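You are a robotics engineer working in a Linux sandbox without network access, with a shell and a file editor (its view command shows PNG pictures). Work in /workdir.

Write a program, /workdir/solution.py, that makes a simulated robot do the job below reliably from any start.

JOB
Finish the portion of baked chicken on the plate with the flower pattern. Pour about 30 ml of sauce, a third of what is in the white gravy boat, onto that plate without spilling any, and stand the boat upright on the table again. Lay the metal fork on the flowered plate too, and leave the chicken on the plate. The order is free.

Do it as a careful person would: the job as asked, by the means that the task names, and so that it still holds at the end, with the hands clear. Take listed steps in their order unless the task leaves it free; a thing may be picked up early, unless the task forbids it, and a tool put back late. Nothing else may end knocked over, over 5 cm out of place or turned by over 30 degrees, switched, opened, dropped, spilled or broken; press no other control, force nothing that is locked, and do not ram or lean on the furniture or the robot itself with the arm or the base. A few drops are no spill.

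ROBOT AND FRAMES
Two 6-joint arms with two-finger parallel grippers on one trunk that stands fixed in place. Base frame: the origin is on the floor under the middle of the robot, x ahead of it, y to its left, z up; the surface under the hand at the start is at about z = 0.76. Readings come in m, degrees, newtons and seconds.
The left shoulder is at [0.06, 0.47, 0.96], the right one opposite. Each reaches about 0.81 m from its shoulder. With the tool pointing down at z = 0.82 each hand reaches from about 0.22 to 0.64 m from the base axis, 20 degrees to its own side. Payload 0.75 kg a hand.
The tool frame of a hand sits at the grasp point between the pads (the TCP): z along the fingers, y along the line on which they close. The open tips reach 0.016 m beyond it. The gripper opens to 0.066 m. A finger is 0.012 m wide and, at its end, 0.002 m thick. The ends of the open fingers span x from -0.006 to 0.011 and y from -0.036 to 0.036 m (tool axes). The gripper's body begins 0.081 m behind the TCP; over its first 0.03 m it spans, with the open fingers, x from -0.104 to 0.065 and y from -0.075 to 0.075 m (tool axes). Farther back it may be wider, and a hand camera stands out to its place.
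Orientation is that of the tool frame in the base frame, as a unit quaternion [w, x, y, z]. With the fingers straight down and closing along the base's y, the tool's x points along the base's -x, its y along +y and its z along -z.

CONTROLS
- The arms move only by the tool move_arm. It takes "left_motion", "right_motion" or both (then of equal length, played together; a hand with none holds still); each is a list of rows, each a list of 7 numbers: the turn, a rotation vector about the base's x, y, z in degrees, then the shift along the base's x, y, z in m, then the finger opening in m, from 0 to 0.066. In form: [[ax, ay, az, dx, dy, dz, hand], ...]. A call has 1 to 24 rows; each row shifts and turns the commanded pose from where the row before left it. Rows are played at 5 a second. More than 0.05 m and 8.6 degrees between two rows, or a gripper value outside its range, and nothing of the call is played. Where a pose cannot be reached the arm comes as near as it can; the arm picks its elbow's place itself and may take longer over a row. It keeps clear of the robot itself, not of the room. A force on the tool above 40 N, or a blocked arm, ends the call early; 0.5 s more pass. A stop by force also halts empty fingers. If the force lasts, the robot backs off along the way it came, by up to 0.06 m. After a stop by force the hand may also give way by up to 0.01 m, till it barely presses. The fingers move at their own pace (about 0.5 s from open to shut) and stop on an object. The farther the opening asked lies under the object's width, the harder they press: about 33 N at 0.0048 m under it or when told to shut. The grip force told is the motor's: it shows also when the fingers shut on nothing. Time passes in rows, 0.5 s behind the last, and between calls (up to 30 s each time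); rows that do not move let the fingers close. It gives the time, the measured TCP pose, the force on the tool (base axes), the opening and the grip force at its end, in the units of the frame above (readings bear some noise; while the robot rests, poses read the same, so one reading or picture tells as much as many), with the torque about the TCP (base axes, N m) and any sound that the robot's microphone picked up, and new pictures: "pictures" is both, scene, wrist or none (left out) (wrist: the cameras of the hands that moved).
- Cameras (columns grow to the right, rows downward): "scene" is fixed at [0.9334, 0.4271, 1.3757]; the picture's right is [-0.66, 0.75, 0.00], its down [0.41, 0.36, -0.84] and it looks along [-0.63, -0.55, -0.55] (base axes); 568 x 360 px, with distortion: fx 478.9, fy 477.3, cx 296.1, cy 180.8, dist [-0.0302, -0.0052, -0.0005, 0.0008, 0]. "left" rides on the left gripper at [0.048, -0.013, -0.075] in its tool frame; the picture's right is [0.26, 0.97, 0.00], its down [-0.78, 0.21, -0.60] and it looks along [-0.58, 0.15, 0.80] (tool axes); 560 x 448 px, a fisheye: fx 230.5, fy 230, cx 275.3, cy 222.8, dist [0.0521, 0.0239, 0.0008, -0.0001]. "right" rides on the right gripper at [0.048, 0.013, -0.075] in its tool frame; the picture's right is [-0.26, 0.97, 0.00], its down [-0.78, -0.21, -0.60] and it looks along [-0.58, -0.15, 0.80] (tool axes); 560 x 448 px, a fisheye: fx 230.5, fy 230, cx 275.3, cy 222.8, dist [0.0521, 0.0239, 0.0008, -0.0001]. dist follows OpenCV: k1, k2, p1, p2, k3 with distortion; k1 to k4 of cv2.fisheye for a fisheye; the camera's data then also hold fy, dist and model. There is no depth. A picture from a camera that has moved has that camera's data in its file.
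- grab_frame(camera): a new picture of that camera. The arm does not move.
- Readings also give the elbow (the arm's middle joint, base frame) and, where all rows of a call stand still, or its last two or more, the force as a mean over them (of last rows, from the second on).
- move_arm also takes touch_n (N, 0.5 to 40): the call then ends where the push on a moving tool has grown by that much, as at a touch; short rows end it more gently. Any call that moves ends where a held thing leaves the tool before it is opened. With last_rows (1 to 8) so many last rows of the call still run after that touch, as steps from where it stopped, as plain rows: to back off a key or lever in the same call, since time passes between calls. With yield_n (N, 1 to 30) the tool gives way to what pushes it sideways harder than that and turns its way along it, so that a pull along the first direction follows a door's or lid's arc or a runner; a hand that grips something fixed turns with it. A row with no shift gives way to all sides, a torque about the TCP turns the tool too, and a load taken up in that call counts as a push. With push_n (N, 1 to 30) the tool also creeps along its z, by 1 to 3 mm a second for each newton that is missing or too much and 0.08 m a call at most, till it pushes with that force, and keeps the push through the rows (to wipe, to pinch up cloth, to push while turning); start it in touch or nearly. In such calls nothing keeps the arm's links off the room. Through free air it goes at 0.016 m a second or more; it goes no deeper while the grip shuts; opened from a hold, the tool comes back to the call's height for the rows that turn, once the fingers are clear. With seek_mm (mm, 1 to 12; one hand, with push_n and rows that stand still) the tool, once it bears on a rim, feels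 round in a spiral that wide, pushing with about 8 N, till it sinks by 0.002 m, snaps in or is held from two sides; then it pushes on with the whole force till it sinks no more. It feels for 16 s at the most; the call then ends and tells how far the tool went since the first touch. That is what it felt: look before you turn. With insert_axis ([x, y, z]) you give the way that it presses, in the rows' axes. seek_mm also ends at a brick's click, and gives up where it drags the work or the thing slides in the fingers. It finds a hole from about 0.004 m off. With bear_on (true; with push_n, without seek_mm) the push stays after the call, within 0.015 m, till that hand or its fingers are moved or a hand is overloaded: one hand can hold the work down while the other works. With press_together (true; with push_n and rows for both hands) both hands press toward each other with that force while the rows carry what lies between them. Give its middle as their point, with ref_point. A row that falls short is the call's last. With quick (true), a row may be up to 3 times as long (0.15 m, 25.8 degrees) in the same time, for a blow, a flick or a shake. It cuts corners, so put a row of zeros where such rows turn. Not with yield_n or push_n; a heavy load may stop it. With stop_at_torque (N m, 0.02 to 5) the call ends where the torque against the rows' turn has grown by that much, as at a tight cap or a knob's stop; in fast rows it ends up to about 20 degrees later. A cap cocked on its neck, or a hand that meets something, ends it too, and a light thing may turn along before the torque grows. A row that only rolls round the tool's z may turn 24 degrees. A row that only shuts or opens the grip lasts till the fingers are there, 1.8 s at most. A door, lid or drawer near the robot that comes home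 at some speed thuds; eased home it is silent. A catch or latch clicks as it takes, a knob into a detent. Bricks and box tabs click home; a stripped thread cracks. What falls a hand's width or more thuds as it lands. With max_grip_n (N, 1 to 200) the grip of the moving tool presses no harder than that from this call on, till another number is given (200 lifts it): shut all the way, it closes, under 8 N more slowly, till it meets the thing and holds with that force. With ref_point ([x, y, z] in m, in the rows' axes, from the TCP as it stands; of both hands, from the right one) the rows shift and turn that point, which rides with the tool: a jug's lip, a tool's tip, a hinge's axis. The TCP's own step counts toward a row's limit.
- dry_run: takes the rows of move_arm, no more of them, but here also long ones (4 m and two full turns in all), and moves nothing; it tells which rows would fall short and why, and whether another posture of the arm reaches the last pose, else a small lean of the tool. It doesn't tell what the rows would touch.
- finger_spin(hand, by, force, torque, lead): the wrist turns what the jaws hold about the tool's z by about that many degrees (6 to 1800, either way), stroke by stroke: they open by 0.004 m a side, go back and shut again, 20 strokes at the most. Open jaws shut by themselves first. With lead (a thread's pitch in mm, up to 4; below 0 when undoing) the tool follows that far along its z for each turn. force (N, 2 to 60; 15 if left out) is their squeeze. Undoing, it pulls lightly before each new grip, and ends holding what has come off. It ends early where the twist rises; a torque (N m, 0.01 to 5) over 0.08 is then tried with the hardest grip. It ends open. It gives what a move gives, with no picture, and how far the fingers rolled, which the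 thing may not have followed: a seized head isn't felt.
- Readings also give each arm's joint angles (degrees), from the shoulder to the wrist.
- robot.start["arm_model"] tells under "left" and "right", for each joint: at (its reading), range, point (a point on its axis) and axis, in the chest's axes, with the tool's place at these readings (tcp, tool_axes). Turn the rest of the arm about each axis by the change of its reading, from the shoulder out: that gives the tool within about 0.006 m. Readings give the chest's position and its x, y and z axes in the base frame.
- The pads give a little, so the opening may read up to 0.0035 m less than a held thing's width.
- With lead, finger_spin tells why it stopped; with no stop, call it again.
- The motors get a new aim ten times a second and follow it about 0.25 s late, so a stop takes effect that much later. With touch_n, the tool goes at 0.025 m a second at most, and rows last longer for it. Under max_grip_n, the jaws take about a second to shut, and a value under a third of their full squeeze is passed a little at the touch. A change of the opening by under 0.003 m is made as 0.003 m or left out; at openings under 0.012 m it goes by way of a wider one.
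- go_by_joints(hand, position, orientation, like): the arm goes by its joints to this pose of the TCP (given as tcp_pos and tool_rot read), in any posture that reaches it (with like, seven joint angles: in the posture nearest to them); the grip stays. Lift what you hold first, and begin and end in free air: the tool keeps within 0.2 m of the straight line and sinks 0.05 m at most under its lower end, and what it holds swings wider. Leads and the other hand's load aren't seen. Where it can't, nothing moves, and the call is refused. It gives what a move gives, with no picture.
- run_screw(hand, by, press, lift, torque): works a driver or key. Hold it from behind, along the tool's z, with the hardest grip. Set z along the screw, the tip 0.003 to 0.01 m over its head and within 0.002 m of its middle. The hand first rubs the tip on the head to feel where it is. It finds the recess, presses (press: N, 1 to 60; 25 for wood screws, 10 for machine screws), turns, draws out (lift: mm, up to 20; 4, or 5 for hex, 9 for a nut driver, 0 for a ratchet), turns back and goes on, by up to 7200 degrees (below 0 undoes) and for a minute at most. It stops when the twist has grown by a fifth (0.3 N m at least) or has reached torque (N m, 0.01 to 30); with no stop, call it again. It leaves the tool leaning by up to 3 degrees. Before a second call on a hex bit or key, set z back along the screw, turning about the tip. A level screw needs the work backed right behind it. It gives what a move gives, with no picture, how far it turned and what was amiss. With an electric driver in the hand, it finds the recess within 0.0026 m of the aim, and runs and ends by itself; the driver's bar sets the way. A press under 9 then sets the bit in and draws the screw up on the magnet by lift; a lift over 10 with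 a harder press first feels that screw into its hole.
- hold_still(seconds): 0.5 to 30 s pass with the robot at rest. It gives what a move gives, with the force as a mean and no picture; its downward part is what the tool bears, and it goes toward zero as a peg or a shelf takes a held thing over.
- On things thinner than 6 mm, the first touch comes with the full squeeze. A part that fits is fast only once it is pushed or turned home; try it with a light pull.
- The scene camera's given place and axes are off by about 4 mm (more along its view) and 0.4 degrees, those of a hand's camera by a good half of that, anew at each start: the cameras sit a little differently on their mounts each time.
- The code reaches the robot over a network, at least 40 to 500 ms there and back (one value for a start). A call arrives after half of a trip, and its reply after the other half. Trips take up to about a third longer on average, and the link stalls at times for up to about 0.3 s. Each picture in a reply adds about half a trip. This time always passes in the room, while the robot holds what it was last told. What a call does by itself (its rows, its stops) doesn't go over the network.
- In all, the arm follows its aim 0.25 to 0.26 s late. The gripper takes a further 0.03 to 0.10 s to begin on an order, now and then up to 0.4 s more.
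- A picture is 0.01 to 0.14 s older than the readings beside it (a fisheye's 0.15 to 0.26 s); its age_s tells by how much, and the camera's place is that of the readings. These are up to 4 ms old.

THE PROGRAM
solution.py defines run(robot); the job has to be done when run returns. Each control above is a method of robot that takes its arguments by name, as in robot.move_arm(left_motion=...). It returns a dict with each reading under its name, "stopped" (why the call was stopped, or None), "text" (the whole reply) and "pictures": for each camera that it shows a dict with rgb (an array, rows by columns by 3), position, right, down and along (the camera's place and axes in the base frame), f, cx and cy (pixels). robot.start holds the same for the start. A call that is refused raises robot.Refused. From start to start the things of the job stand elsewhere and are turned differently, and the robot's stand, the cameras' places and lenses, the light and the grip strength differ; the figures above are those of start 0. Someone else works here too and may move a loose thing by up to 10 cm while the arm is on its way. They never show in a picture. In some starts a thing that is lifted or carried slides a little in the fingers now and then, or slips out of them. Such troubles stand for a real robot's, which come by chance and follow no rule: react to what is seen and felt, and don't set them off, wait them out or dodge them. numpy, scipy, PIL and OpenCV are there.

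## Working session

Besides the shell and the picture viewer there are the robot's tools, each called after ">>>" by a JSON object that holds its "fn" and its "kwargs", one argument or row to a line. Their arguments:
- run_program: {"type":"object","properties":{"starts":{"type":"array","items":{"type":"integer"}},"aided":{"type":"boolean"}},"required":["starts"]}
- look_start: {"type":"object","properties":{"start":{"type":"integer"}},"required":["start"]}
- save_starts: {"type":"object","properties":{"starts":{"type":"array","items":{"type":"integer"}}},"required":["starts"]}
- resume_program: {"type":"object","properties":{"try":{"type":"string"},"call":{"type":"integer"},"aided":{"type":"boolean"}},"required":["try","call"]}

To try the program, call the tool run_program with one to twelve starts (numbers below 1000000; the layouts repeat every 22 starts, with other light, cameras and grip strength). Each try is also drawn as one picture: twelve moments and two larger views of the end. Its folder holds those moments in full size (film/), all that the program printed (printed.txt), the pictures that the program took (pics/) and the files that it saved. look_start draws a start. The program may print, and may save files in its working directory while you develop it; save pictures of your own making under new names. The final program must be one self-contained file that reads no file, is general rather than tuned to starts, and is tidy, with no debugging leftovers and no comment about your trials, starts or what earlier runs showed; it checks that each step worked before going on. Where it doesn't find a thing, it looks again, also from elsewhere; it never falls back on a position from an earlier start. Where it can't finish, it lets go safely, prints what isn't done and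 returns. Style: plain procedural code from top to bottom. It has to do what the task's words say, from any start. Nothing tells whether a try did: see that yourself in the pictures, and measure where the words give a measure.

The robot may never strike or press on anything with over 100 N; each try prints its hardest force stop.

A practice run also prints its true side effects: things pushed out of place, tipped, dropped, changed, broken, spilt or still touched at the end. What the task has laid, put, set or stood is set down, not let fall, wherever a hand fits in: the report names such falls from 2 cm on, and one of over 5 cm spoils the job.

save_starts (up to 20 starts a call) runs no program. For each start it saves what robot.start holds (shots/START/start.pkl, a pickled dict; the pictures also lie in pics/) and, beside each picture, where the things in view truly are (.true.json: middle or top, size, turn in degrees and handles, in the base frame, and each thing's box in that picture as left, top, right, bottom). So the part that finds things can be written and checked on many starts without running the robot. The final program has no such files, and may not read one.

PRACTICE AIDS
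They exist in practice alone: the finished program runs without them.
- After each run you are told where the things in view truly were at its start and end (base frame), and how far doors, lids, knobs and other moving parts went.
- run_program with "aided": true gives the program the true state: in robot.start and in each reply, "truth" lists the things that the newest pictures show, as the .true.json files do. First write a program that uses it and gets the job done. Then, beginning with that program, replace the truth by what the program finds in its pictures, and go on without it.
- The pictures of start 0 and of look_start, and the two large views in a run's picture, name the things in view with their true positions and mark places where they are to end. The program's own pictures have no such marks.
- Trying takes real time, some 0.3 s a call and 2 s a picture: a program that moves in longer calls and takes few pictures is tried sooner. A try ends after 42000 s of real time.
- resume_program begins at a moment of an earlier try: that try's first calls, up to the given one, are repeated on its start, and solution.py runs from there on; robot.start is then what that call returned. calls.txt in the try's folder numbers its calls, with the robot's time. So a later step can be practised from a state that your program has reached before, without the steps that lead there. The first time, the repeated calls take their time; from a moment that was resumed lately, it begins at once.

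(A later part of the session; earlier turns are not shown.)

```bash
cd /workdir; cat src/30_cam.py src/32_fit.py src/40_plate.py
```

```text
# ---------------------------------------------------------------- pictures

FAINT_EDGE = 0.008


def project(view, points):
    """Pixels at which a view shows points of the base frame."""
    x, y, z = np.moveaxis((np.asarray(points) - view.pose[:3, 3]) @ view.pose[:3, :3], -1, 0)
    k = view.lens["dist"]
    if view.lens["model"] == "fisheye":
        radius = np.hypot(x, y) + 1e-12
        angle = np.minimum(np.arctan2(radius, z), 1.6)
        scale = angle * np.polyval([k[3], k[2], k[1], k[0], 1], angle ** 2) / radius
        u, v = x * scale, y * scale
    else:
        x, y = x / np.maximum(z, 1e-3), y / np.maximum(z, 1e-3)
        r2 = np.minimum(x * x + y * y, 1.5)
        scale = np.polyval([k[4], k[1], k[0], 1], r2)
        u = x * scale + 2 * k[2] * x * y + k[3] * (r2 + 2 * x * x)
        v = y * scale + 2 * k[3] * x * y + k[2] * (r2 + 2 * y * y)
    return np.stack([view.lens["f"] * u + view.lens["cx"], view.lens["fy"] * v + view.lens["cy"]], -1)


def sample(image, pixels):
    return map_coordinates(image, [pixels[..., 1], pixels[..., 0]], order=1)


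def picture_pose(picture):
    axes = Rotation.from_matrix(np.column_stack([picture[k] for k in ("right", "down", "along")]))
    return make_pose(picture["position"], axes.as_matrix())


def make_view(picture):
    """A picture with its camera's pose, its brightness and warmth, and where the robot does not hide it."""
    rgb = np.asarray(picture["rgb"], np.float32)
    logs = np.log(rgb + 12)
    dark = (cv2.GaussianBlur(rgb.max(2), (0, 0), 1) < 45).astype(np.uint8)
    dark = cv2.morphologyEx(dark, cv2.MORPH_OPEN, np.ones((9, 9), np.uint8))
    hidden = cv2.dilate(dark, np.ones((7, 7), np.uint8), borderValue=1)
    light, warmth = logs.mean(2), logs[..., 0] - logs[..., 2]
    return SimpleNamespace(lens=picture, pose=picture_pose(picture), rgb=rgb, light=light,
                           warmth=warmth, white=light - 1.5 * warmth, sauce=(rgb[..., 0] - rgb[..., 2]) / (rgb[..., 0] + 3),
                           clear=1 - hidden.astype(np.float32))


def top_view(view, z, middle, reach, step):
    """The view resampled onto a level square at height z; rows run along x and columns along y."""
    ticks = np.arange(-reach, reach + step / 2, step)
    points = np.stack(np.meshgrid(middle[0] + ticks, middle[1] + ticks, [z], indexing="ij"), -1)[:, :, 0]
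    pixels = project(view, points).astype(np.float32)
    light, warmth, clear = (cv2.remap(image, pixels, None, cv2.INTER_LINEAR)
                            for image in (view.light, view.warmth, view.clear))
    return SimpleNamespace(points=points, pixels=pixels, step=step, light=light, warmth=warmth, clear=clear > 0.9)


def edge_field(top, faint=0.02):
    """Edges of a top view as complex numbers: twice the normal's angle, and a strength up to 1."""
    slopes = []
    for image in (top.light, 1.5 * top.warmth):
        image = cv2.GaussianBlur(image, (0, 0), 0.7)
        slopes.append(np.gradient(image, axis=0) + 1j * np.gradient(image, axis=1))
    return sum(s * s for s in slopes) / (sum(np.abs(s) ** 2 for s in slopes) + faint ** 2) * top.clear


def spread(top, image, points, weights):
    """For each cell of a top view, the weighted sum of an image over points laid out around that cell."""
    cells = np.rint(points[:, :2] / top.step).astype(int)
    half = np.abs(cells).max()
    kernel = np.zeros((2 * half + 1, 2 * half + 1), np.result_type(weights, np.float32))
    np.add.at(kernel, (half - cells[:, 0], half - cells[:, 1]), weights)
    return fftconvolve(image, kernel, "same").real


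def match_outline(top, edges, points, normals):
    """For each cell, the share of an outline that lies on edges of the right direction."""
    return spread(top, edges, points, (normals[:, 0] - 1j * normals[:, 1]) ** 2 / len(points))


def best_cell(score):
    return np.unravel_index(np.argmax(score), score.shape)


def take_view(robot, arm=None):
    """A new view from the scene camera or, set right by its calibration, from an arm's camera."""
    name = arm.hand if arm else "scene"
    view = make_view(robot.grab_frame(camera=name)["pictures"][name])
    if arm:
        view.joints, view.tool = read_joints(arm, arm.reply), read_pose(arm)
        view.pose = camera_pose(arm, view, arm.offsets, arm.mount)
    return view


def camera_pose(arm, view, offsets, mount):
    return correction(arm, view.joints, offsets) @ view.tool @ nudge(mount) @ arm.camera


def edge_profiles(view, image, pixels, normals, steps):
    """How steeply an image falls along the normal at each pixel, at each step from it."""
    sideways = np.linspace(-2, 2, 5)[:, None] * normals[:, None, None, ::-1] * [-1, 1]
    spots = pixels[:, None, None] + steps[:, None, None] * normals[:, None, None] + sideways
    fall = -np.gradient(gaussian_filter1d(sample(image, spots).mean(2), 1, axis=1, mode="nearest"), axis=1)
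    return np.maximum(fall, 0) * (sample(view.clear, spots).min(2) > 0.99)


def nearest_edges(profiles, steps, expected, reach):
    """Where on each profile the best edge near the expected place lies, and whether there is one."""
    before, here, after = profiles[:, :-2], profiles[:, 1:-1], profiles[:, 2:]
    off = (steps[1:-1] - expected[:, None]) / reach
    merit = np.sqrt(here) * (here >= np.maximum(before, after)) * np.exp(-off ** 2) * (np.abs(off) < 1)
    best = np.arange(len(profiles)), merit.argmax(1)
    shift = steps[1:-1][best[1]] + ((after - before) / (4 * (2 * here - before - after) + 1e-9))[best]
    return shift, (merit[best] > 0) & (here[best] > FAINT_EDGE)


def agreed_step(profiles, steps, slopes, prior):
    """Of many model changes that each fit a few edges, the one that lays most of the outline on edges."""
    merit = profiles / (profiles + 3 * FAINT_EDGE)
    peaks = np.pad(merit[:, 1:-1] * (merit[:, 1:-1] > np.maximum(merit[:, :-2], merit[:, 2:])), ((0, 0), (1, 1)))
    odds = peaks ** 3 / (np.sum(peaks ** 2, 1, keepdims=True) + 0.01) + 1e-12
    drawn = np.random.default_rng(0).choice(odds.size, (3000, len(prior) + 1), p=odds.ravel() / odds.sum())
    points, places = np.unravel_index(drawn, odds.shape)
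    across = slopes[points].transpose(0, 2, 1)
    trials = np.linalg.solve(across @ slopes[points] + np.diag(prior), across @ steps[places][..., None])[..., 0]
    cells = np.broadcast_arrays(np.arange(len(slopes)), (trials @ slopes.T - steps[0]) * 2)
    return trials[np.argmax(map_coordinates(merit, cells, order=1).sum(1) - 0.3 * trials ** 2 @ prior)]


def fit_outline(view, image, outline, spread_of, reach):
    """Find the change of a model, each number within about `spread_of`, that lays its outline on edges.

    outline(change) gives a function from changes to points in the base frame, and directions there in which
    the image falls. Edges are sought within `reach` pixels. Returns the change, the points that found an edge,
    and their share of those in sight.
    """
    change, prior = np.zeros(len(spread_of)), 1 / np.square(spread_of)
    for attempt, near in enumerate((2.5, 2.5, 2, 1.5)):
        points_at, tangents = outline(change)
        points = points_at(change)
        pixels = project(view, points)
        normals = unit(project(view, points + 1e-4 * tangents) - pixels + 1e-12)[:, ::-1] * [-1, 1]
        slopes = np.transpose([np.sum((project(view, points_at(change + step)) - pixels) * normals, 1) / 1e-5
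                               for step in 1e-5 * np.eye(len(change))])
        steps = np.arange(-reach, reach + 0.1, 0.5) if attempt == 0 else np.arange(-4, 4.1, 0.5)
        profiles = edge_profiles(view, image, pixels, normals, steps)
        step = agreed_step(profiles, steps, slopes, prior) if attempt == 0 else np.zeros(len(change))
        shift, found = nearest_edges(profiles, steps, slopes @ step, near)
        for _ in range(4):
            weights = found / (1 + (2 * (shift - slopes @ step) / near) ** 2) ** 2
            step = np.linalg.solve(slopes.T @ (slopes * weights[:, None]) + np.diag(prior),
                                   slopes.T @ (weights * shift) - prior * change)
        change = change + step
    matched = found & (np.abs(shift - slopes @ step) < 1.2)
    in_sight = np.sum(sample(view.clear, pixels) > 0.99)
    return change, points_at(change)[matched], matched.sum() / max(in_sight, 0.3 * len(points))


# ---------------------------------------------------------------- the plate

PLATE_RADIUS, PLATE_HEIGHT, CHICKEN_HEIGHT = 0.134, 0.0215, 0.052
AROUND = toward(np.linspace(-np.pi, np.pi, 120, endpoint=False))


def search_plate(view, middle, reach):
    """Middle of a plate-sized circle with a pale, patterned border, and how well it matches."""
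    top = top_view(view, TABLE + PLATE_HEIGHT, middle, reach + PLATE_RADIUS, 0.0025)
    edges = edge_field(top)
    rim = np.max([match_outline(top, edges, AROUND * PLATE_RADIUS * size, AROUND)
                  for size in (0.94, 0.97, 1.0, 1.03, 1.06)], axis=0)
    ground = cv2.morphologyEx(top.light, cv2.MORPH_CLOSE, np.ones((5, 5), np.uint8))
    pale = (ground > np.percentile(top.light[top.clear], 50)) & (top.warmth < np.median(top.warmth[top.clear]))
    marks = np.minimum((ground - top.light) / 0.08, 1) * pale * top.clear
    border = np.concatenate([AROUND * radius for radius in np.linspace(0.098, 0.122, 8)])
    even = np.full(len(border), 1 / len(border))
    score = rim * np.minimum(spread(top, marks, border, even) / 0.2, 1) * spread(top, pale * 1.0, border, even)
    cell = best_cell(score)
    return top.points[cell], score[cell]


def find_chicken(view, plate):
    """The points of the plate's top that the chicken covers, measured from the plate's middle."""
    top = top_view(view, plate[2] + 0.005, plate, PLATE_RADIUS, 0.004)
    on_plate = np.linalg.norm(top.points - plate, axis=2) < PLATE_RADIUS - 0.008
    warm = on_plate & (top.warmth > np.percentile(top.warmth[on_plate], 30) + 0.45)
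    warm = cv2.morphologyEx(warm.astype(np.uint8), cv2.MORPH_CLOSE, np.ones((5, 5), np.uint8))
    warm = cv2.morphologyEx(warm, cv2.MORPH_OPEN, np.ones((3, 3), np.uint8))
    return (top.points - plate)[warm > 0, :2]


def find_mill(views):
    """The pepper mill, the one tall thing on the table, as a list of posts that is empty if it is not seen."""
    shaft = (AROUND[::12] * 0.023 + np.linspace(0.003, 0.155, 8)[:, None, None] * UP).reshape(-1, 3)
    browns = []
    for view in views:
        red, green, blue = np.moveaxis(cv2.GaussianBlur(view.rgb, (0, 0), 1) + 4, 2, 0)
        brown = np.clip((red / green - 1.15) / 0.2, 0, 1) * (blue < green) * (blue > 0.35 * green)
        browns.append((brown - 0.4) * view.clear)
    spot = np.r_[WORK_MIDDLE, TABLE]
    for reach, step in ((0.5, 0.012), (0.015, 0.003)):
        ticks = np.arange(-reach, reach + step / 2, step)
        spots = spot + np.stack(np.meshgrid(ticks, ticks, [0]), -1).reshape(-1, 3)
        score = np.sum([sample(brown, project(view, spots[:, None] + shaft)).mean(1)
                        for view, brown in zip(views, browns)], axis=0)
        spot = spots[np.argmax(score)]
    print("   mill", round(score.max(), 2), spot.round(3))  # DEV
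    return [[spot[0], spot[1], 0.026, 0.18]] if score.max() > 0.25 else []


def ground_height(dish, points):
    """How high above the table the plate's top is under each point; zero beside the plate."""
    radius = np.linalg.norm((points - dish.middle)[..., :2], axis=-1)
    return np.interp(radius, [0.06, 0.085, PLATE_RADIUS], [0.006, 0.014, PLATE_HEIGHT], right=0)


def chicken_distance(dish, points):
    return dish.chicken.query(np.asarray(points)[..., :2] - dish.middle[:2])[0]
```

```bash
cd /workdir; cat src/42_cal.py src/45_survey.py src/50_boat.py
```

```text
def find_plate(view, middle, reach, loose=False):
    """The plate's middle and points of its rim, or None. A loose fit allows for a camera that is not calibrated."""
    guess, score = search_plate(view, middle, reach)
    rim, tangents = AROUND * PLATE_RADIUS, np.cross(UP, AROUND)
    spread_of = [4 * DEG, 4 * DEG, 1e-5, 0.02, 0.02, 0.02] if loose else [0.4 * DEG, 0.4 * DEG, 1e-5, 0.01, 0.01, 0.003]
    change, points, share = fit_outline(view, view.white, lambda _: (lambda c: guess + place(nudge(c), rim), tangents),
                                        spread_of, 14 if loose else 6)
    print("   plate", round(score, 2), round(share, 2), len(points), (guess + change[3:]).round(4))  # DEV
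    if score < 0.2 or share < 0.55:
        return None
    return guess + change[3:], points


def find_mount(arm, view):
    """How a hand's camera sits off its given place, from the outline of the open fingers; or None."""
    corners = np.array([[-14.5, 35.6, -35], [0.7, 31.8, 12.1], [10.2, 32, 12.6], [16.6, 44.2, -18]]) / 1000
    shares = np.r_[np.linspace(0, 0.93, 14), np.linspace(1.25, 1.75, 4), np.linspace(2.1, 2.99, 12)]
    sides = np.diff(corners, axis=0)[shares.astype(int)]
    points = corners[shares.astype(int)] + sides * (shares % 1)[:, None]
    points, tangents = np.r_[points, points * [1, -1, 1]], np.r_[-sides, sides * [1, -1, 1]]
    own = SimpleNamespace(lens=view.lens, pose=arm.camera, clear=np.ones_like(view.clear))
    change, _, share = fit_outline(own, -np.log(view.rgb.max(2) + 15), lambda _: (lambda c: place(nudge(c), points), tangents),
                                   [0.003] * 3 + [0.002] * 3, 14)
    return -change if share > 0.75 else None


def plate_views(arm, plate):
    """Poses from which an arm sees the plate from several sides, with the wrist turned differently."""
    poses = []
    for side, highest, roll in ((0, 75, 90), (40, 60, 180), (-40, 60, 180), (0, 55, -90)):
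        for elevation in np.radians(np.arange(highest, 24, -4)):
            azimuth = bearing(arm.shoulder - plate) + side * DEG
            near = aimed_pose(plate, azimuth, elevation, 0.2, roll * DEG)
            pose = shifted(near, -near[:3, 2] * (raised(near) - near)[2, 3] / np.sin(elevation))
            if joint_room(arm, solve_joints(arm, pose, arm.home)) > 22 * DEG:
                poses.append(pose)
                break
    return poses


def calibrate(arm, plate):
    """Find the offsets of an arm's joints and of its camera's mount from views of the plate's rim."""
    sights = []
    for pose in plate_views(arm, plate):
        travel(arm, pose)
        view = take_view(arm.robot, arm)
        seen = find_plate(view, plate, 0.08, loose=True)
        if seen:
            sights.append((view, unit(place(np.linalg.inv(view.pose), seen[1]))))
    solve_calibration(arm, plate, sights)


def solve_calibration(arm, plate, sights):
    mounts = [mount for mount in (find_mount(arm, view) for view, _ in sights) if mount is not None]
    if len(sights) < 3 or not mounts:
        return
    spread_of = np.r_[np.radians([1.5, 1, 1, 3, 3, 3]), [0.003] * 3, [0.0004] * 3, 0.009, 0.009, 0.001,
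                      np.tile([0.002] * 3 + [0.0007] * 3, len(sights))]

    def misfit(scaled):
        offsets, mount, shift, wobbles = np.split(scaled * spread_of, [6, 12, 15])
        parts = [scaled]
        for (view, rays), wobble in zip(sights, wobbles.reshape(-1, 6)):
            camera = camera_pose(arm, view, offsets, first_mount + mount + wobble)
            eye, rays = camera[:3, 3] - plate - shift, rays @ camera[:3, :3].T
            parts.append((np.linalg.norm(eye - rays * eye[2] / rays[:, 2:], axis=1) - PLATE_RADIUS) / 0.0016)
        return np.concatenate(parts)

    plate, first_mount = np.r_[plate[:2], TABLE + PLATE_HEIGHT], np.median(mounts, axis=0)
    fit = least_squares(misfit, np.zeros(len(spread_of)))
    offsets, mount, shift, _ = np.split(fit.x * spread_of, [6, 12, 15])
    print("   cal", arm.hand, len(sights), "cost", round(2 * fit.cost, 1), (offsets / DEG).round(1), ((first_mount + mount)[3:] * 1000).round(1), (plate + shift).round(4))  # DEV
    if 2 * fit.cost < 150:
        arm.offsets, arm.mount, arm.calibrated = offsets, first_mount + mount, True
        restart_goal(arm)


def look_at(arm, spot, distance=0.33):
    """Take a view of a spot on the table from above, with the fingers out of the way."""
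    spot, options = np.r_[spot[:2], TABLE], []
    for side in np.radians([0, -30, 30, -60, 60]):
        for elevation, roll in ((90, 180), (80, 180), (70, 180), (55, 0), (40, 0), (25, 0)):
            pose = aimed_pose(spot, bearing(arm.shoulder - spot) + side, elevation * DEG, 0, roll * DEG)
            camera = pose @ arm.camera
            sight = unit(camera[:3, 2] + 0.3 * pose[:3, 2])
            pose = raised(shifted(pose, spot - distance * sight / -sight[2] - camera[:3, 3]))
            options.append((side ** 2 + 8 * (1 + sight[2]) + 0.5 * (roll == 0), pose))
    pose, _ = cheapest(options, lambda pose: strain(arm, [pose], OPEN, []))
    if pose is None:
        raise Trouble(f"the {arm.hand} arm cannot look there")
    park(arm.other)
    travel(arm, pose)
    return take_view(arm.robot, arm)


def seek(arms, views, search, name):
    """The result of a search in the first view that shows the thing, with more views from elsewhere if need be."""
    for view in views:
        found = search(view, WORK_MIDDLE, 0.35)
        if found is not None:
            return found
    for arm in arms:
        for ahead, aside in ((-0.12, 0.08), (0.03, 0.16), (-0.1, 0.3), (0.1, 0.3)):
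            spot = WORK_MIDDLE + [ahead, aside * np.sign(arm.shoulder[1])]
            found = search(look_at(arm, spot, 0.38), spot, 0.22)
            if found is not None:
                return found
    raise Trouble(f"the {name} is not to be seen")


def find_dish(view, middle, reach):
    """The plate's middle and the chicken on it, or None."""
    seen = find_plate(view, middle, reach)
    if seen is None:
        return None
    chicken = np.r_[find_chicken(view, seen[0]), [[1, 1]]]
    return SimpleNamespace(middle=seen[0], chicken=KDTree(chicken))


def look_at_dish(arm, dish):
    """A view of the plate from above, and the plate as this arm sees it."""
    view = look_at(arm, dish.middle)
    seen = find_dish(view, dish.middle, 0.12)
    if seen is None:
        raise Trouble("the plate is no longer where it was")
    return view, seen


def survey(arms):
    """Look over the table with both hands parked: the views, the plate and the posts to keep clear of."""
    for arm in arms:
        park(arm)
    views = [take_view(arm.robot, arm) for arm in arms] + [take_view(arms[0].robot)]
    return views, seek(arms, views, find_dish, "flowered plate"), find_mill(views)


def calibrate_arms(arms):
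    plate = survey(arms)[1].middle
    for arm in arms:
        if not arm.calibrated:
            calibrate(arm, plate)
            park(arm)
    if not all(arm.calibrated for arm in arms):
        raise Trouble("the views of the plate do not agree")


def watch_plate(arm, dish):
    """Where the idle hand's camera and the scene camera see the plate, by their names."""
    seen = {name: find_plate(take_view(arm.robot, source), dish.middle, 0.12)
            for name, source in ((arm.other.hand, arm.other), ("scene", None))}
    return {name: found[0] for name, found in seen.items() if found}


def confirm_plate(arm, dish, before):
    now = watch_plate(arm, dish)
    shifts = [np.linalg.norm((now[name] - before[name])[:2]) for name in now if name in before]
    print("   plate shifts", np.round(shifts, 4))  # DEV
    if min(shifts, default=1) > 0.012:
        raise Trouble("the plate is no longer where it was")


# ---------------------------------------------------------------- the gravy boat
# Its frame: origin on the table under its middle, x toward the spout, z up.

def boat_wall(angle, size, spout, z):
    """Points of the boat's oval at a share of the rim's size and of the spout's length."""
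    x = 0.013 + 0.0679 * size * np.cos(angle) + 0.0135 * spout * np.exp(-(angle / 0.35) ** 2)
    return np.stack(np.broadcast_arrays(x, 0.0443 * size * np.sin(angle), z), -1)


def boat_shell(profile, count):
    """A grid of points, by height and angle, of the wall whose profile lists size, spout and height."""
    size, spout, z = np.transpose([np.interp(np.linspace(0, len(profile) - 1, count), range(len(profile)), column)
                                   for column in np.transpose(profile)]).T[:, :, None]
    return boat_wall(np.linspace(-np.pi, np.pi, count, endpoint=False), size, spout, z)


BOAT_HEIGHT = 0.0734
ANGLES = np.linspace(-np.pi, np.pi, 90, endpoint=False)
BOAT_RIM = boat_wall(ANGLES, 1, 1, BOAT_HEIGHT)
BOAT_LIP = boat_wall(0.0, 1.02, 1, BOAT_HEIGHT)
BOAT_HANDLE = CubicSpline(range(8), np.transpose([[-56.9, -69.3, -86, -96.7, -96.1, -85.9, -69.3, -51.8], [0] * 8,
                                                  [57.2, 65.6, 64.1, 54.8, 44.9, 35.8, 29.8, 23.7]]) / 1000)
BOAT_OUTSIDE = boat_shell([[0.55, 0, 0], [0.7, 0, 0.008], [0.82, 0, 0.016], [0.945, 0, 0.026], [1.06, 0, 0.038],
                           [1.07, 0, 0.05], [1.055, 0.47, 0.06], [1.04, 1, 0.074]], 24).reshape(-1, 3)


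def boat_outline(eye):
    """Points and tangents of the rim's and the handle's edges, as seen from a point in the boat's frame."""
    points, tangents = [], []
    rim, handle = (BOAT_RIM, [0.0026, 0.0017, 0.002]), (BOAT_HANDLE(np.linspace(0.9, 3.6, 14)), [0.005, 0.0069, 0.005])
    for (middle, half), side in ((rim, 1), (rim, -1), (handle, 1), (handle, -1)):
        sight, along = unit(eye - middle), side * unit(np.gradient(middle, axis=0))
        outward = unit(np.cross(along, sight))
        offsets = half * unit(half * outward)
        if middle is BOAT_RIM and side < 0:
            shaded = outward[:, 2] < 0.3
            outward[shaded] = unit(unit(np.cross(along, UP)) + 0.3 * UP)[shaded]
            offsets[shaded] = half * outward[shaded]
        shown = (outward[:, 2] > -0.25) & (np.abs(np.sum(along * sight, 1)) < 0.95)
        points.append((middle + offsets)[shown])
        tangents.append(along[shown])
    return np.concatenate(points), np.concatenate(tangents)


def fit_boat(view, boat, spread_of, reach, pivot=(0, 0, 0.06)):
    """The boat's pose as it fits a view best near a given pose, and the share of its outline that was found."""
    def moved(change):
        return boat @ make_pose(pivot) @ nudge(change) @ make_pose(np.negative(pivot))

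    def outline(change):
        points, tangents = boat_outline(place(np.linalg.inv(moved(change)), view.pose[:3, 3]))
        return lambda other: place(moved(other), points), tangents @ moved(change)[:3, :3].T

    change, _, share = fit_outline(view, view.white, outline, spread_of, reach)
    return moved(change), share


def search_boat(view, middle, reach):
    """The pose of a standing boat: a rim of its shape, with a handle, that has sauce inside and not on it."""
    top = top_view(view, TABLE + BOAT_HEIGHT, middle, reach + 0.1, 0.0025)
    edges, sauce = edge_field(top), 1.0 * (sample(view.sauce, top.pixels) > 0.7)
    points, tangents = boat_outline(UP)
    hollow = boat_wall(ANGLES[::3], np.linspace(0.2, 0.9, 6)[:, None], 1, 0).reshape(-1, 3)
    found = []
    for heading in np.radians(np.arange(0, 360, 6)):
        axes = turn(UP * heading).T
        score = match_outline(top, edges, points @ axes, np.cross(tangents, UP) @ axes)
        score *= np.minimum(spread(top, sauce, hollow @ axes, 1 / len(hollow)) / 0.1, 1)
        score *= np.maximum(1 - 3 * spread(top, sauce, BOAT_RIM @ axes, 1 / len(BOAT_RIM)), 0)
        found.append((score.max(), heading, top.points[best_cell(score)]))
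    score, heading, xy = max(found, key=lambda f: f[0])
    other = max((f for f in found if np.cos(f[1] - heading) < -0.9), key=lambda f: f[0])
    fits = [fit_boat(view, level_pose(xy, TABLE, heading), [0.01, 0.01, 0.08, 0.006, 0.006, 0.003], 8)
            for _, heading, xy in ((score, heading, xy), other)]
    boat, share = max(fits, key=lambda f: f[1])
    print("   boat", round(score, 2), round(other[0], 2), [round(f[1], 2) for f in fits], boat[:3, 3].round(4), round(bearing(boat[:, 0]) / DEG, 1))  # DEV
    return boat if score > 0.4 and share > 0.62 else None
```

```bash
cd /workdir; cat src/52_sauce.py src/60_pour.py
```

```text
BOAT_INSIDE = boat_shell([[0, 0, 0.0078], [0.53, 0, 0.0078], [0.655, 0, 0.0117], [0.748, 0, 0.0196], [0.855, 0, 0.0276],
                          [0.955, 0, 0.0376], [0.965, 0, 0.0496], [0.92, 0.2, 0.0616], [0.96, 1, BOAT_HEIGHT]], 240)
BOAT_PATCHES = np.cross(np.gradient(BOAT_INSIDE, axis=1), np.gradient(BOAT_INSIDE, axis=0))


def volume_under(boat, level):
    """Millilitres that the boat holds up to a height in the base frame."""
    depth = np.maximum(level - place(boat, BOAT_INSIDE[::3, ::3])[..., 2], 0)
    return -9e6 * np.sum(depth * (BOAT_PATCHES[::3, ::3] @ boat[2, :3]))


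def see_sauce(view, boat):
    """Millilitres of sauce in the boat, from the height up to which its inside looks yellow."""
    points = BOAT_INSIDE[:-1] + np.diff(BOAT_INSIDE, axis=0) * (np.arange(240) * 0.618 % 1)[:, None]
    sight = place(np.linalg.inv(boat), view.pose[:3, 3]) - points
    opening = points + sight * (BOAT_HEIGHT - points[..., 2:]) / sight[..., 2:]
    seen = np.hypot((opening[..., 0] - 0.013) / 0.0679, opening[..., 1] / 0.0443) < 0.9
    points = place(boat, points[seen])
    pixels, order = project(view, points), np.argsort(points[:, 2])
    yellow = np.clip((sample(view.sauce, pixels) - 0.56) / 0.15, -1, 1) * sample(view.clear, pixels)
    yellow *= np.linalg.norm(BOAT_PATCHES[:-1][seen], axis=1)
    return volume_under(boat, points[order[np.argmax(np.cumsum(yellow[order]))], 2])


def outflow(boat, volume):
    """Millilitres a second in which the thick sauce runs over the lip."""
    above_lip = volume - volume_under(boat, place(boat, BOAT_LIP)[2])
    return (max(above_lip - 10.5, 0) / 23.5) ** 2.2


def tilt_for(volume, flow):
    return brentq(lambda tilt: outflow(make_pose(axes=turn([0, tilt, 0])), volume) - flow, 0, 90 * DEG)


# ---------------------------------------------------------------- holding the boat
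# The fingers pinch the handle. Held lightly, the boat turns in them till their tips catch under the handle's
# upper bar; seated like that it cannot swing any farther.

POUR_GRIP = aimed_pose([-0.0615, 0, 0.0365], np.pi, 45 * DEG, 0.016)
PINCH, BOAT_TOE = np.array([-0.075, 0, 0.047]), np.array([0.05, 0, 0])
SEAT_TURN, SEAT_TILT = 37 * DEG, 21 * DEG
BOAT_GAP = 0.025
WAY_IN = np.array([[-0.014, 0, 0.09], [-0.014, 0, 0.014], [-0.006, 0, 0.003]])


def standing(boat):
    return level_pose(boat[:2, 3], boat[2, 3], bearing(boat[:, 0]))


def tilt_of(boat):
    return -np.arcsin(boat[2, 0])


def pitch(angle, about):
    """The motion, in the boat's frame, that turns it spout down about a point."""
    return make_pose(about, turn([0, angle, 0])) @ make_pose(-about)


def rocking_hand(rest, grip, share):
    """The hand's pose on the way from gripping the standing boat (share 0) to having it seated (share 1)."""
    return rest @ pitch(share * SEAT_TILT, BOAT_TOE) @ pitch(-share * SEAT_TURN, PINCH) @ grip


def seated_share(arm):
    return (np.arccos(-arm.load[2, 2]) - np.arccos(-POUR_GRIP[2, 2])) / SEAT_TURN


def hover_at_boat(arm, boat, pose):
    """Take the open hand to a pose in the boat's frame and look. Returns the view and where the boat stands."""
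    move(arm, boat @ pose, BOAT_GAP, speed=0.08)
    settle(arm, 0.003)
    view = take_view(arm.robot, arm)
    seen, share = fit_boat(view, boat, [0.01, 0.01, 0.05, 0.005, 0.005, 0.003], 12)
    print("   near", round(share, 2), ((seen - boat)[:3, 3] * 1000).round(1), (turn_between(boat, seen) / DEG).round(1))  # DEV
    if share < 0.6 or np.linalg.norm((seen - boat) @ pose[:, 3]) > 0.012:
        raise Trouble("the boat is no longer where it was")
    return view, standing(seen)


def gauge_boat(arm, boat):
    """Measure the sauce in the standing boat, always from the same place. Returns it and the boat's pose."""
    view, boat = hover_at_boat(arm, boat, shifted(POUR_GRIP, WAY_IN[0]))
    return see_sauce(view, boat), boat


def grip_boat(arm, boat, height):
    """Come in from behind the handle, looking again on the way, and grip it. Returns where the boat stands."""
    grip = shifted(POUR_GRIP, UP * height)
    for offset in WAY_IN[1:]:
        boat = hover_at_boat(arm, boat, shifted(grip, offset))[1]
    move(arm, boat @ grip, speed=0.03)
    settle(arm, 0.0012, 5)
    print("   at", ((np.linalg.inv(boat) @ hand_pose(arm) - grip)[:3, 3] * 1000).round(1), (turn_between(boat @ grip, hand_pose(arm)) / DEG).round(1))  # DEV
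    squeeze(arm)
    arm.load = np.linalg.inv(hand_pose(arm)) @ boat
    return standing(see_held_boat(arm))


def find_held_boat(view, expected):
    """Fit the boat where it is expected in the fingers and, failing that, where it may have slid to."""
    best = fit_boat(view, expected, [0.02, 0.05, 0.02, 0.002, 0.0015, 0.002], 12, PINCH)
    for droop in np.radians([0, 6, -6, 12, -12, 18, -18, 24]):
        if best[1] > 0.76:
            break
        other = fit_boat(view, expected @ pitch(droop, PINCH), [0.06, 0.06, 0.04, 0.004, 0.002, 0.004], 24, PINCH)
        if other[1] > best[1] + 0.06:
            best = other
    return best


def see_held_boat(arm, least=0.0):
    """The held boat's pose. How it sits in the fingers is noted anew if that has changed by more than `least`."""
    view, hand = take_view(arm.robot, arm), hand_pose(arm)
    expected = hand @ arm.load
    boat, share = find_held_boat(view, expected)
    e = np.linalg.inv(boat) @ hand  # DEV
    print("   held t", arm.reply["t"], round(share, 2), "slip", (turn_between(e, POUR_GRIP) / DEG).round(1), ((e - POUR_GRIP)[:3, 3] * 1000).round(1), "stance", (stance_of(boat) / [1, 1, DEG, DEG]).round(3), "low", round(place(boat, BOAT_OUTSIDE)[:, 2].min() - TABLE, 4), "gap", finger_gap(arm), arm.reply[arm.hand + "_grasp_force"], "true", arm.robot.truth.get("gravy boat", {}).get("tilt"))  # DEV
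    if share < 0.5:
        raise Trouble("the boat is not to be seen in the fingers")
    if np.linalg.norm(place(boat, BOAT_LIP) - place(expected, BOAT_LIP)) > least:
        arm.load = np.linalg.inv(hand) @ boat
    return hand @ arm.load


def seat_boat(arm, rest):
    """Rock the boat onto its toe while the hand leans back, then squeeze and lift it a little."""
    grip = np.linalg.inv(arm.load)
    ease_grip(arm)
    for share in (1 / 3, 2 / 3, 1):
        move(arm, rocking_hand(rest, grip, share), speed=0.025, spin=10 * DEG)
        settle(arm, 0.003, 2)
        arm.load = arm.load @ pitch(SEAT_TURN / 3, PINCH)
        see_held_boat(arm)
    squeeze(arm)
    move(arm, shifted(arm.goal, UP * 0.014), speed=0.025)
    settle(arm, 0.003, 2)
    boat = see_held_boat(arm)
    if tilt_of(boat) > SEAT_TILT + 6 * DEG:
        raise Trouble("the boat does not sit firmly in the fingers")


def stand_boat(arm, rest, lead):
    """Lower the boat onto its toe where it stood, ease it back onto its foot and let go."""
    share = seated_share(arm)
    grip = pitch(share * SEAT_TURN, PINCH) @ np.linalg.inv(arm.load)
    if place(hand_pose(arm) @ arm.load, BOAT_TOE)[2] > rest[2, 3] + 0.016:
        move(arm, shifted(rocking_hand(rest, grip, share), UP * 0.01), speed=0.04, spin=12 * DEG)
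        settle(arm, 0.003, 2)
    move(arm, rocking_hand(rest, grip, share), speed=0.02)
    settle(arm, 0.003, 1)
    ease_grip(arm)
    for left in (2 / 3, 1 / 3):
        move(arm, rocking_hand(rest, grip, share * left), speed=0.025, spin=10 * DEG)
    arm.lead, arm.load, sunk = lead, np.linalg.inv(grip), 0.0
    for _ in range(4):
        move(arm, shifted(rest @ grip, -UP * sunk), speed=0.02, spin=10 * DEG)
        boat = see_held_boat(arm)
        hanging = place(boat, PINCH)[2] - place(rest, PINCH)[2]
        if hanging < 0.003:
            break
        sunk += min(hanging + 0.001, 0.008)
    play(arm, [], gap=BOAT_GAP, rest=2)
    move(arm, shifted(arm.goal, rest[:3, :3] @ WAY_IN[1] + UP * sunk), speed=0.06)
    arm.load = None
    return standing(boat)


# ---------------------------------------------------------------- pouring
# A stance of the carried boat is the x and y of its lip, its heading and its tilt.

def stance_of(boat):
    return np.r_[place(boat, BOAT_LIP)[:2], bearing(boat[:, 0]), tilt_of(boat)]


def tilted(stance, tilt):
    return np.r_[stance[:3], tilt]


def hand_at(dish, grip, stance):
    """The hand's pose for a stance: as low as keeps the boat off the plate and chicken, and the hand off the dishes."""
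    axes = turn(UP * stance[2]) @ turn([0, stance[3], 0])
    boat = make_pose([stance[0], stance[1], 0] - axes @ BOAT_LIP, axes)
    points = place(boat, BOAT_OUTSIDE)
    plate = np.interp(np.linalg.norm((points - dish.middle)[:, :2], axis=1), [0.07, 0.1], [0.021, PLATE_HEIGHT + 0.009])
    floor = np.clip(0.066 - 2 * chicken_distance(dish, points), plate, 0.06)
    height = max(np.max(floor - points[:, 2]), 0.078 - lowest_point(boat @ grip))
    return shifted(boat @ grip, UP * (TABLE + height))


def hand_way(dish, grip, start, end, shares):
    change = end - start
    change[2] = wrap(change[2])
    return [hand_at(dish, grip, start + share * change) for share in shares]


def plan_pour(arm, boat, dish, posts):
    """The stance in which an arm can best bring the boat over the free part of the plate, and its cost."""
    reaching = strain(arm, [raised(boat @ POUR_GRIP), boat @ POUR_GRIP, rocking_hand(boat, POUR_GRIP, 1)], BOAT_GAP, posts)
    if reaching == np.inf:
        return None, np.inf
    grip = pitch(-SEAT_TURN, PINCH) @ POUR_GRIP
    start, options = stance_of(boat @ pitch(SEAT_TILT, BOAT_TOE)), []
    for spot in dish.middle[:2] + np.concatenate([AROUND[::6, :2] * radius for radius in (0.02, 0.035, 0.05, 0.065)]):
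        free, radius = chicken_distance(dish, spot), np.linalg.norm(spot - dish.middle[:2])
        if free > 0.022:
            cost = (max(0, 0.04 - free) / 0.01) ** 2 + (radius / 0.035) ** 2
            for swing in np.radians(np.arange(-120, 121, 8)):
                stance = np.r_[spot, start[2] + swing, start[3]]
                askew = wrap(stance[2] - bearing(spot - boat[:2, 3]))
                options.append((cost + (askew / (30 * DEG)) ** 2, stance))

    def effort(stance):
        pouring = [hand_at(dish, grip, tilted(stance, tilt * DEG)) for tilt in (34, 42, 50)]
        fall = place(pouring[1] @ np.linalg.inv(grip), BOAT_LIP)[2] - TABLE
        return strain(arm, hand_way(dish, grip, start, stance, np.linspace(0, 1, 5)) + pouring, 0.01, posts) + (fall / 0.04) ** 2

    stance, cost = cheapest([option for option in options if option[0] < 12], effort)
    return stance, cost + reaching


def swing_boat(arm, dish, end):
    """Carry the boat to a stance, gently enough not to slop."""
    start, grip = stance_of(arm.goal @ arm.load), np.linalg.inv(arm.load)
    seconds = max(np.linalg.norm((end - start)[:2]) / 0.05, np.max(np.abs(wrap(end - start))[2:] / np.radians([16, 8])))
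    if not np.allclose(hand_at(dish, grip, start), arm.goal, atol=0.006):
        move(arm, hand_at(dish, grip, start), speed=0.04)
    postures = [arm.joints]
    for pose in hand_way(dish, grip, start, end, eased(int(5 * seconds) + 1)):
        postures.append(solve_joints(arm, pose, postures[-1]))
        if joint_room(arm, postures[-1]) < 0:
            raise Trouble(f"the {arm.hand} arm cannot reach where the boat has to go")
    follow(arm, postures[1:])


def carry_boat(arm, dish, end):
    """Carry the boat to a stance in legs, looking after each at how it sits in the fingers."""
    start = stance_of(arm.goal @ arm.load)
    change = np.r_[(end - start)[:2], wrap(end - start)[2:]]
    legs = int(np.linalg.norm(change[:2]) / 0.06) + 1
    for share in np.linspace(0, 1, legs + 1)[int(legs == 1):]:
        swing_boat(arm, dish, tilted(start + share * change, end[3]))
        settle(arm, 0.004, 1)
        see_held_boat(arm, least=0.004)


def let_sauce_run(arm, dish, stance, volume, target):
    """Tilt on as the sauce runs, reckoning from the boat's measured tilt how much has gone, till `target` is left."""
    tilt, clock = tilt_for(volume, 0.01) - 3 * DEG, None
    for _ in range(60):
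        swing_boat(arm, dish, tilted(stance, tilt))
        settle(arm, 0.003, 1)
        boat = see_held_boat(arm, least=0.003)
        seconds, clock = 0 if clock is None else arm.reply["t"] - clock, arm.reply["t"]
        for _ in range(10):
            volume -= outflow(boat, volume) * seconds / 10
        print("   left", round(volume, 1), "tilt", round(tilt_of(boat) / DEG, 1), "flow", round(outflow(boat, volume), 2))  # DEV
        if volume - target < 1.5 * outflow(boat, volume):
            return
        flow = np.clip((volume - target) / 6, 0.7, 1.5)
        tilt = min(tilt_for(volume - flow, flow), tilt + 2 * DEG)


def pour_once(arm, boat, dish, stance, volume, target, height):
    """Grip the boat, pour till `target` millilitres are left, and stand it back. Returns where it stands."""
    plate_before = watch_plate(arm, dish)
    rest = grip_boat(arm, boat, height)
    lead, carried = arm.lead, False
    try:
        if not 0.005 < finger_gap(arm) < 0.011:
            raise Trouble("the fingers did not close on the handle's upper bar")
        seat_boat(arm, rest)
        carried = True
        carry_boat(arm, dish, stance)
        confirm_plate(arm, dish, plate_before)
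        let_sauce_run(arm, dish, stance, volume, target)
    finally:
        if carried and finger_gap(arm) > 0.003:
            swing_boat(arm, dish, tilted(stance_of(arm.goal @ arm.load), SEAT_TILT))
            arm.robot.hold_still(seconds=3)
            carry_boat(arm, dish, stance_of(rest @ pitch(SEAT_TILT, BOAT_TOE)))
        if finger_gap(arm) > 0.003:
            rest = stand_boat(arm, rest, lead)
    return rest
```

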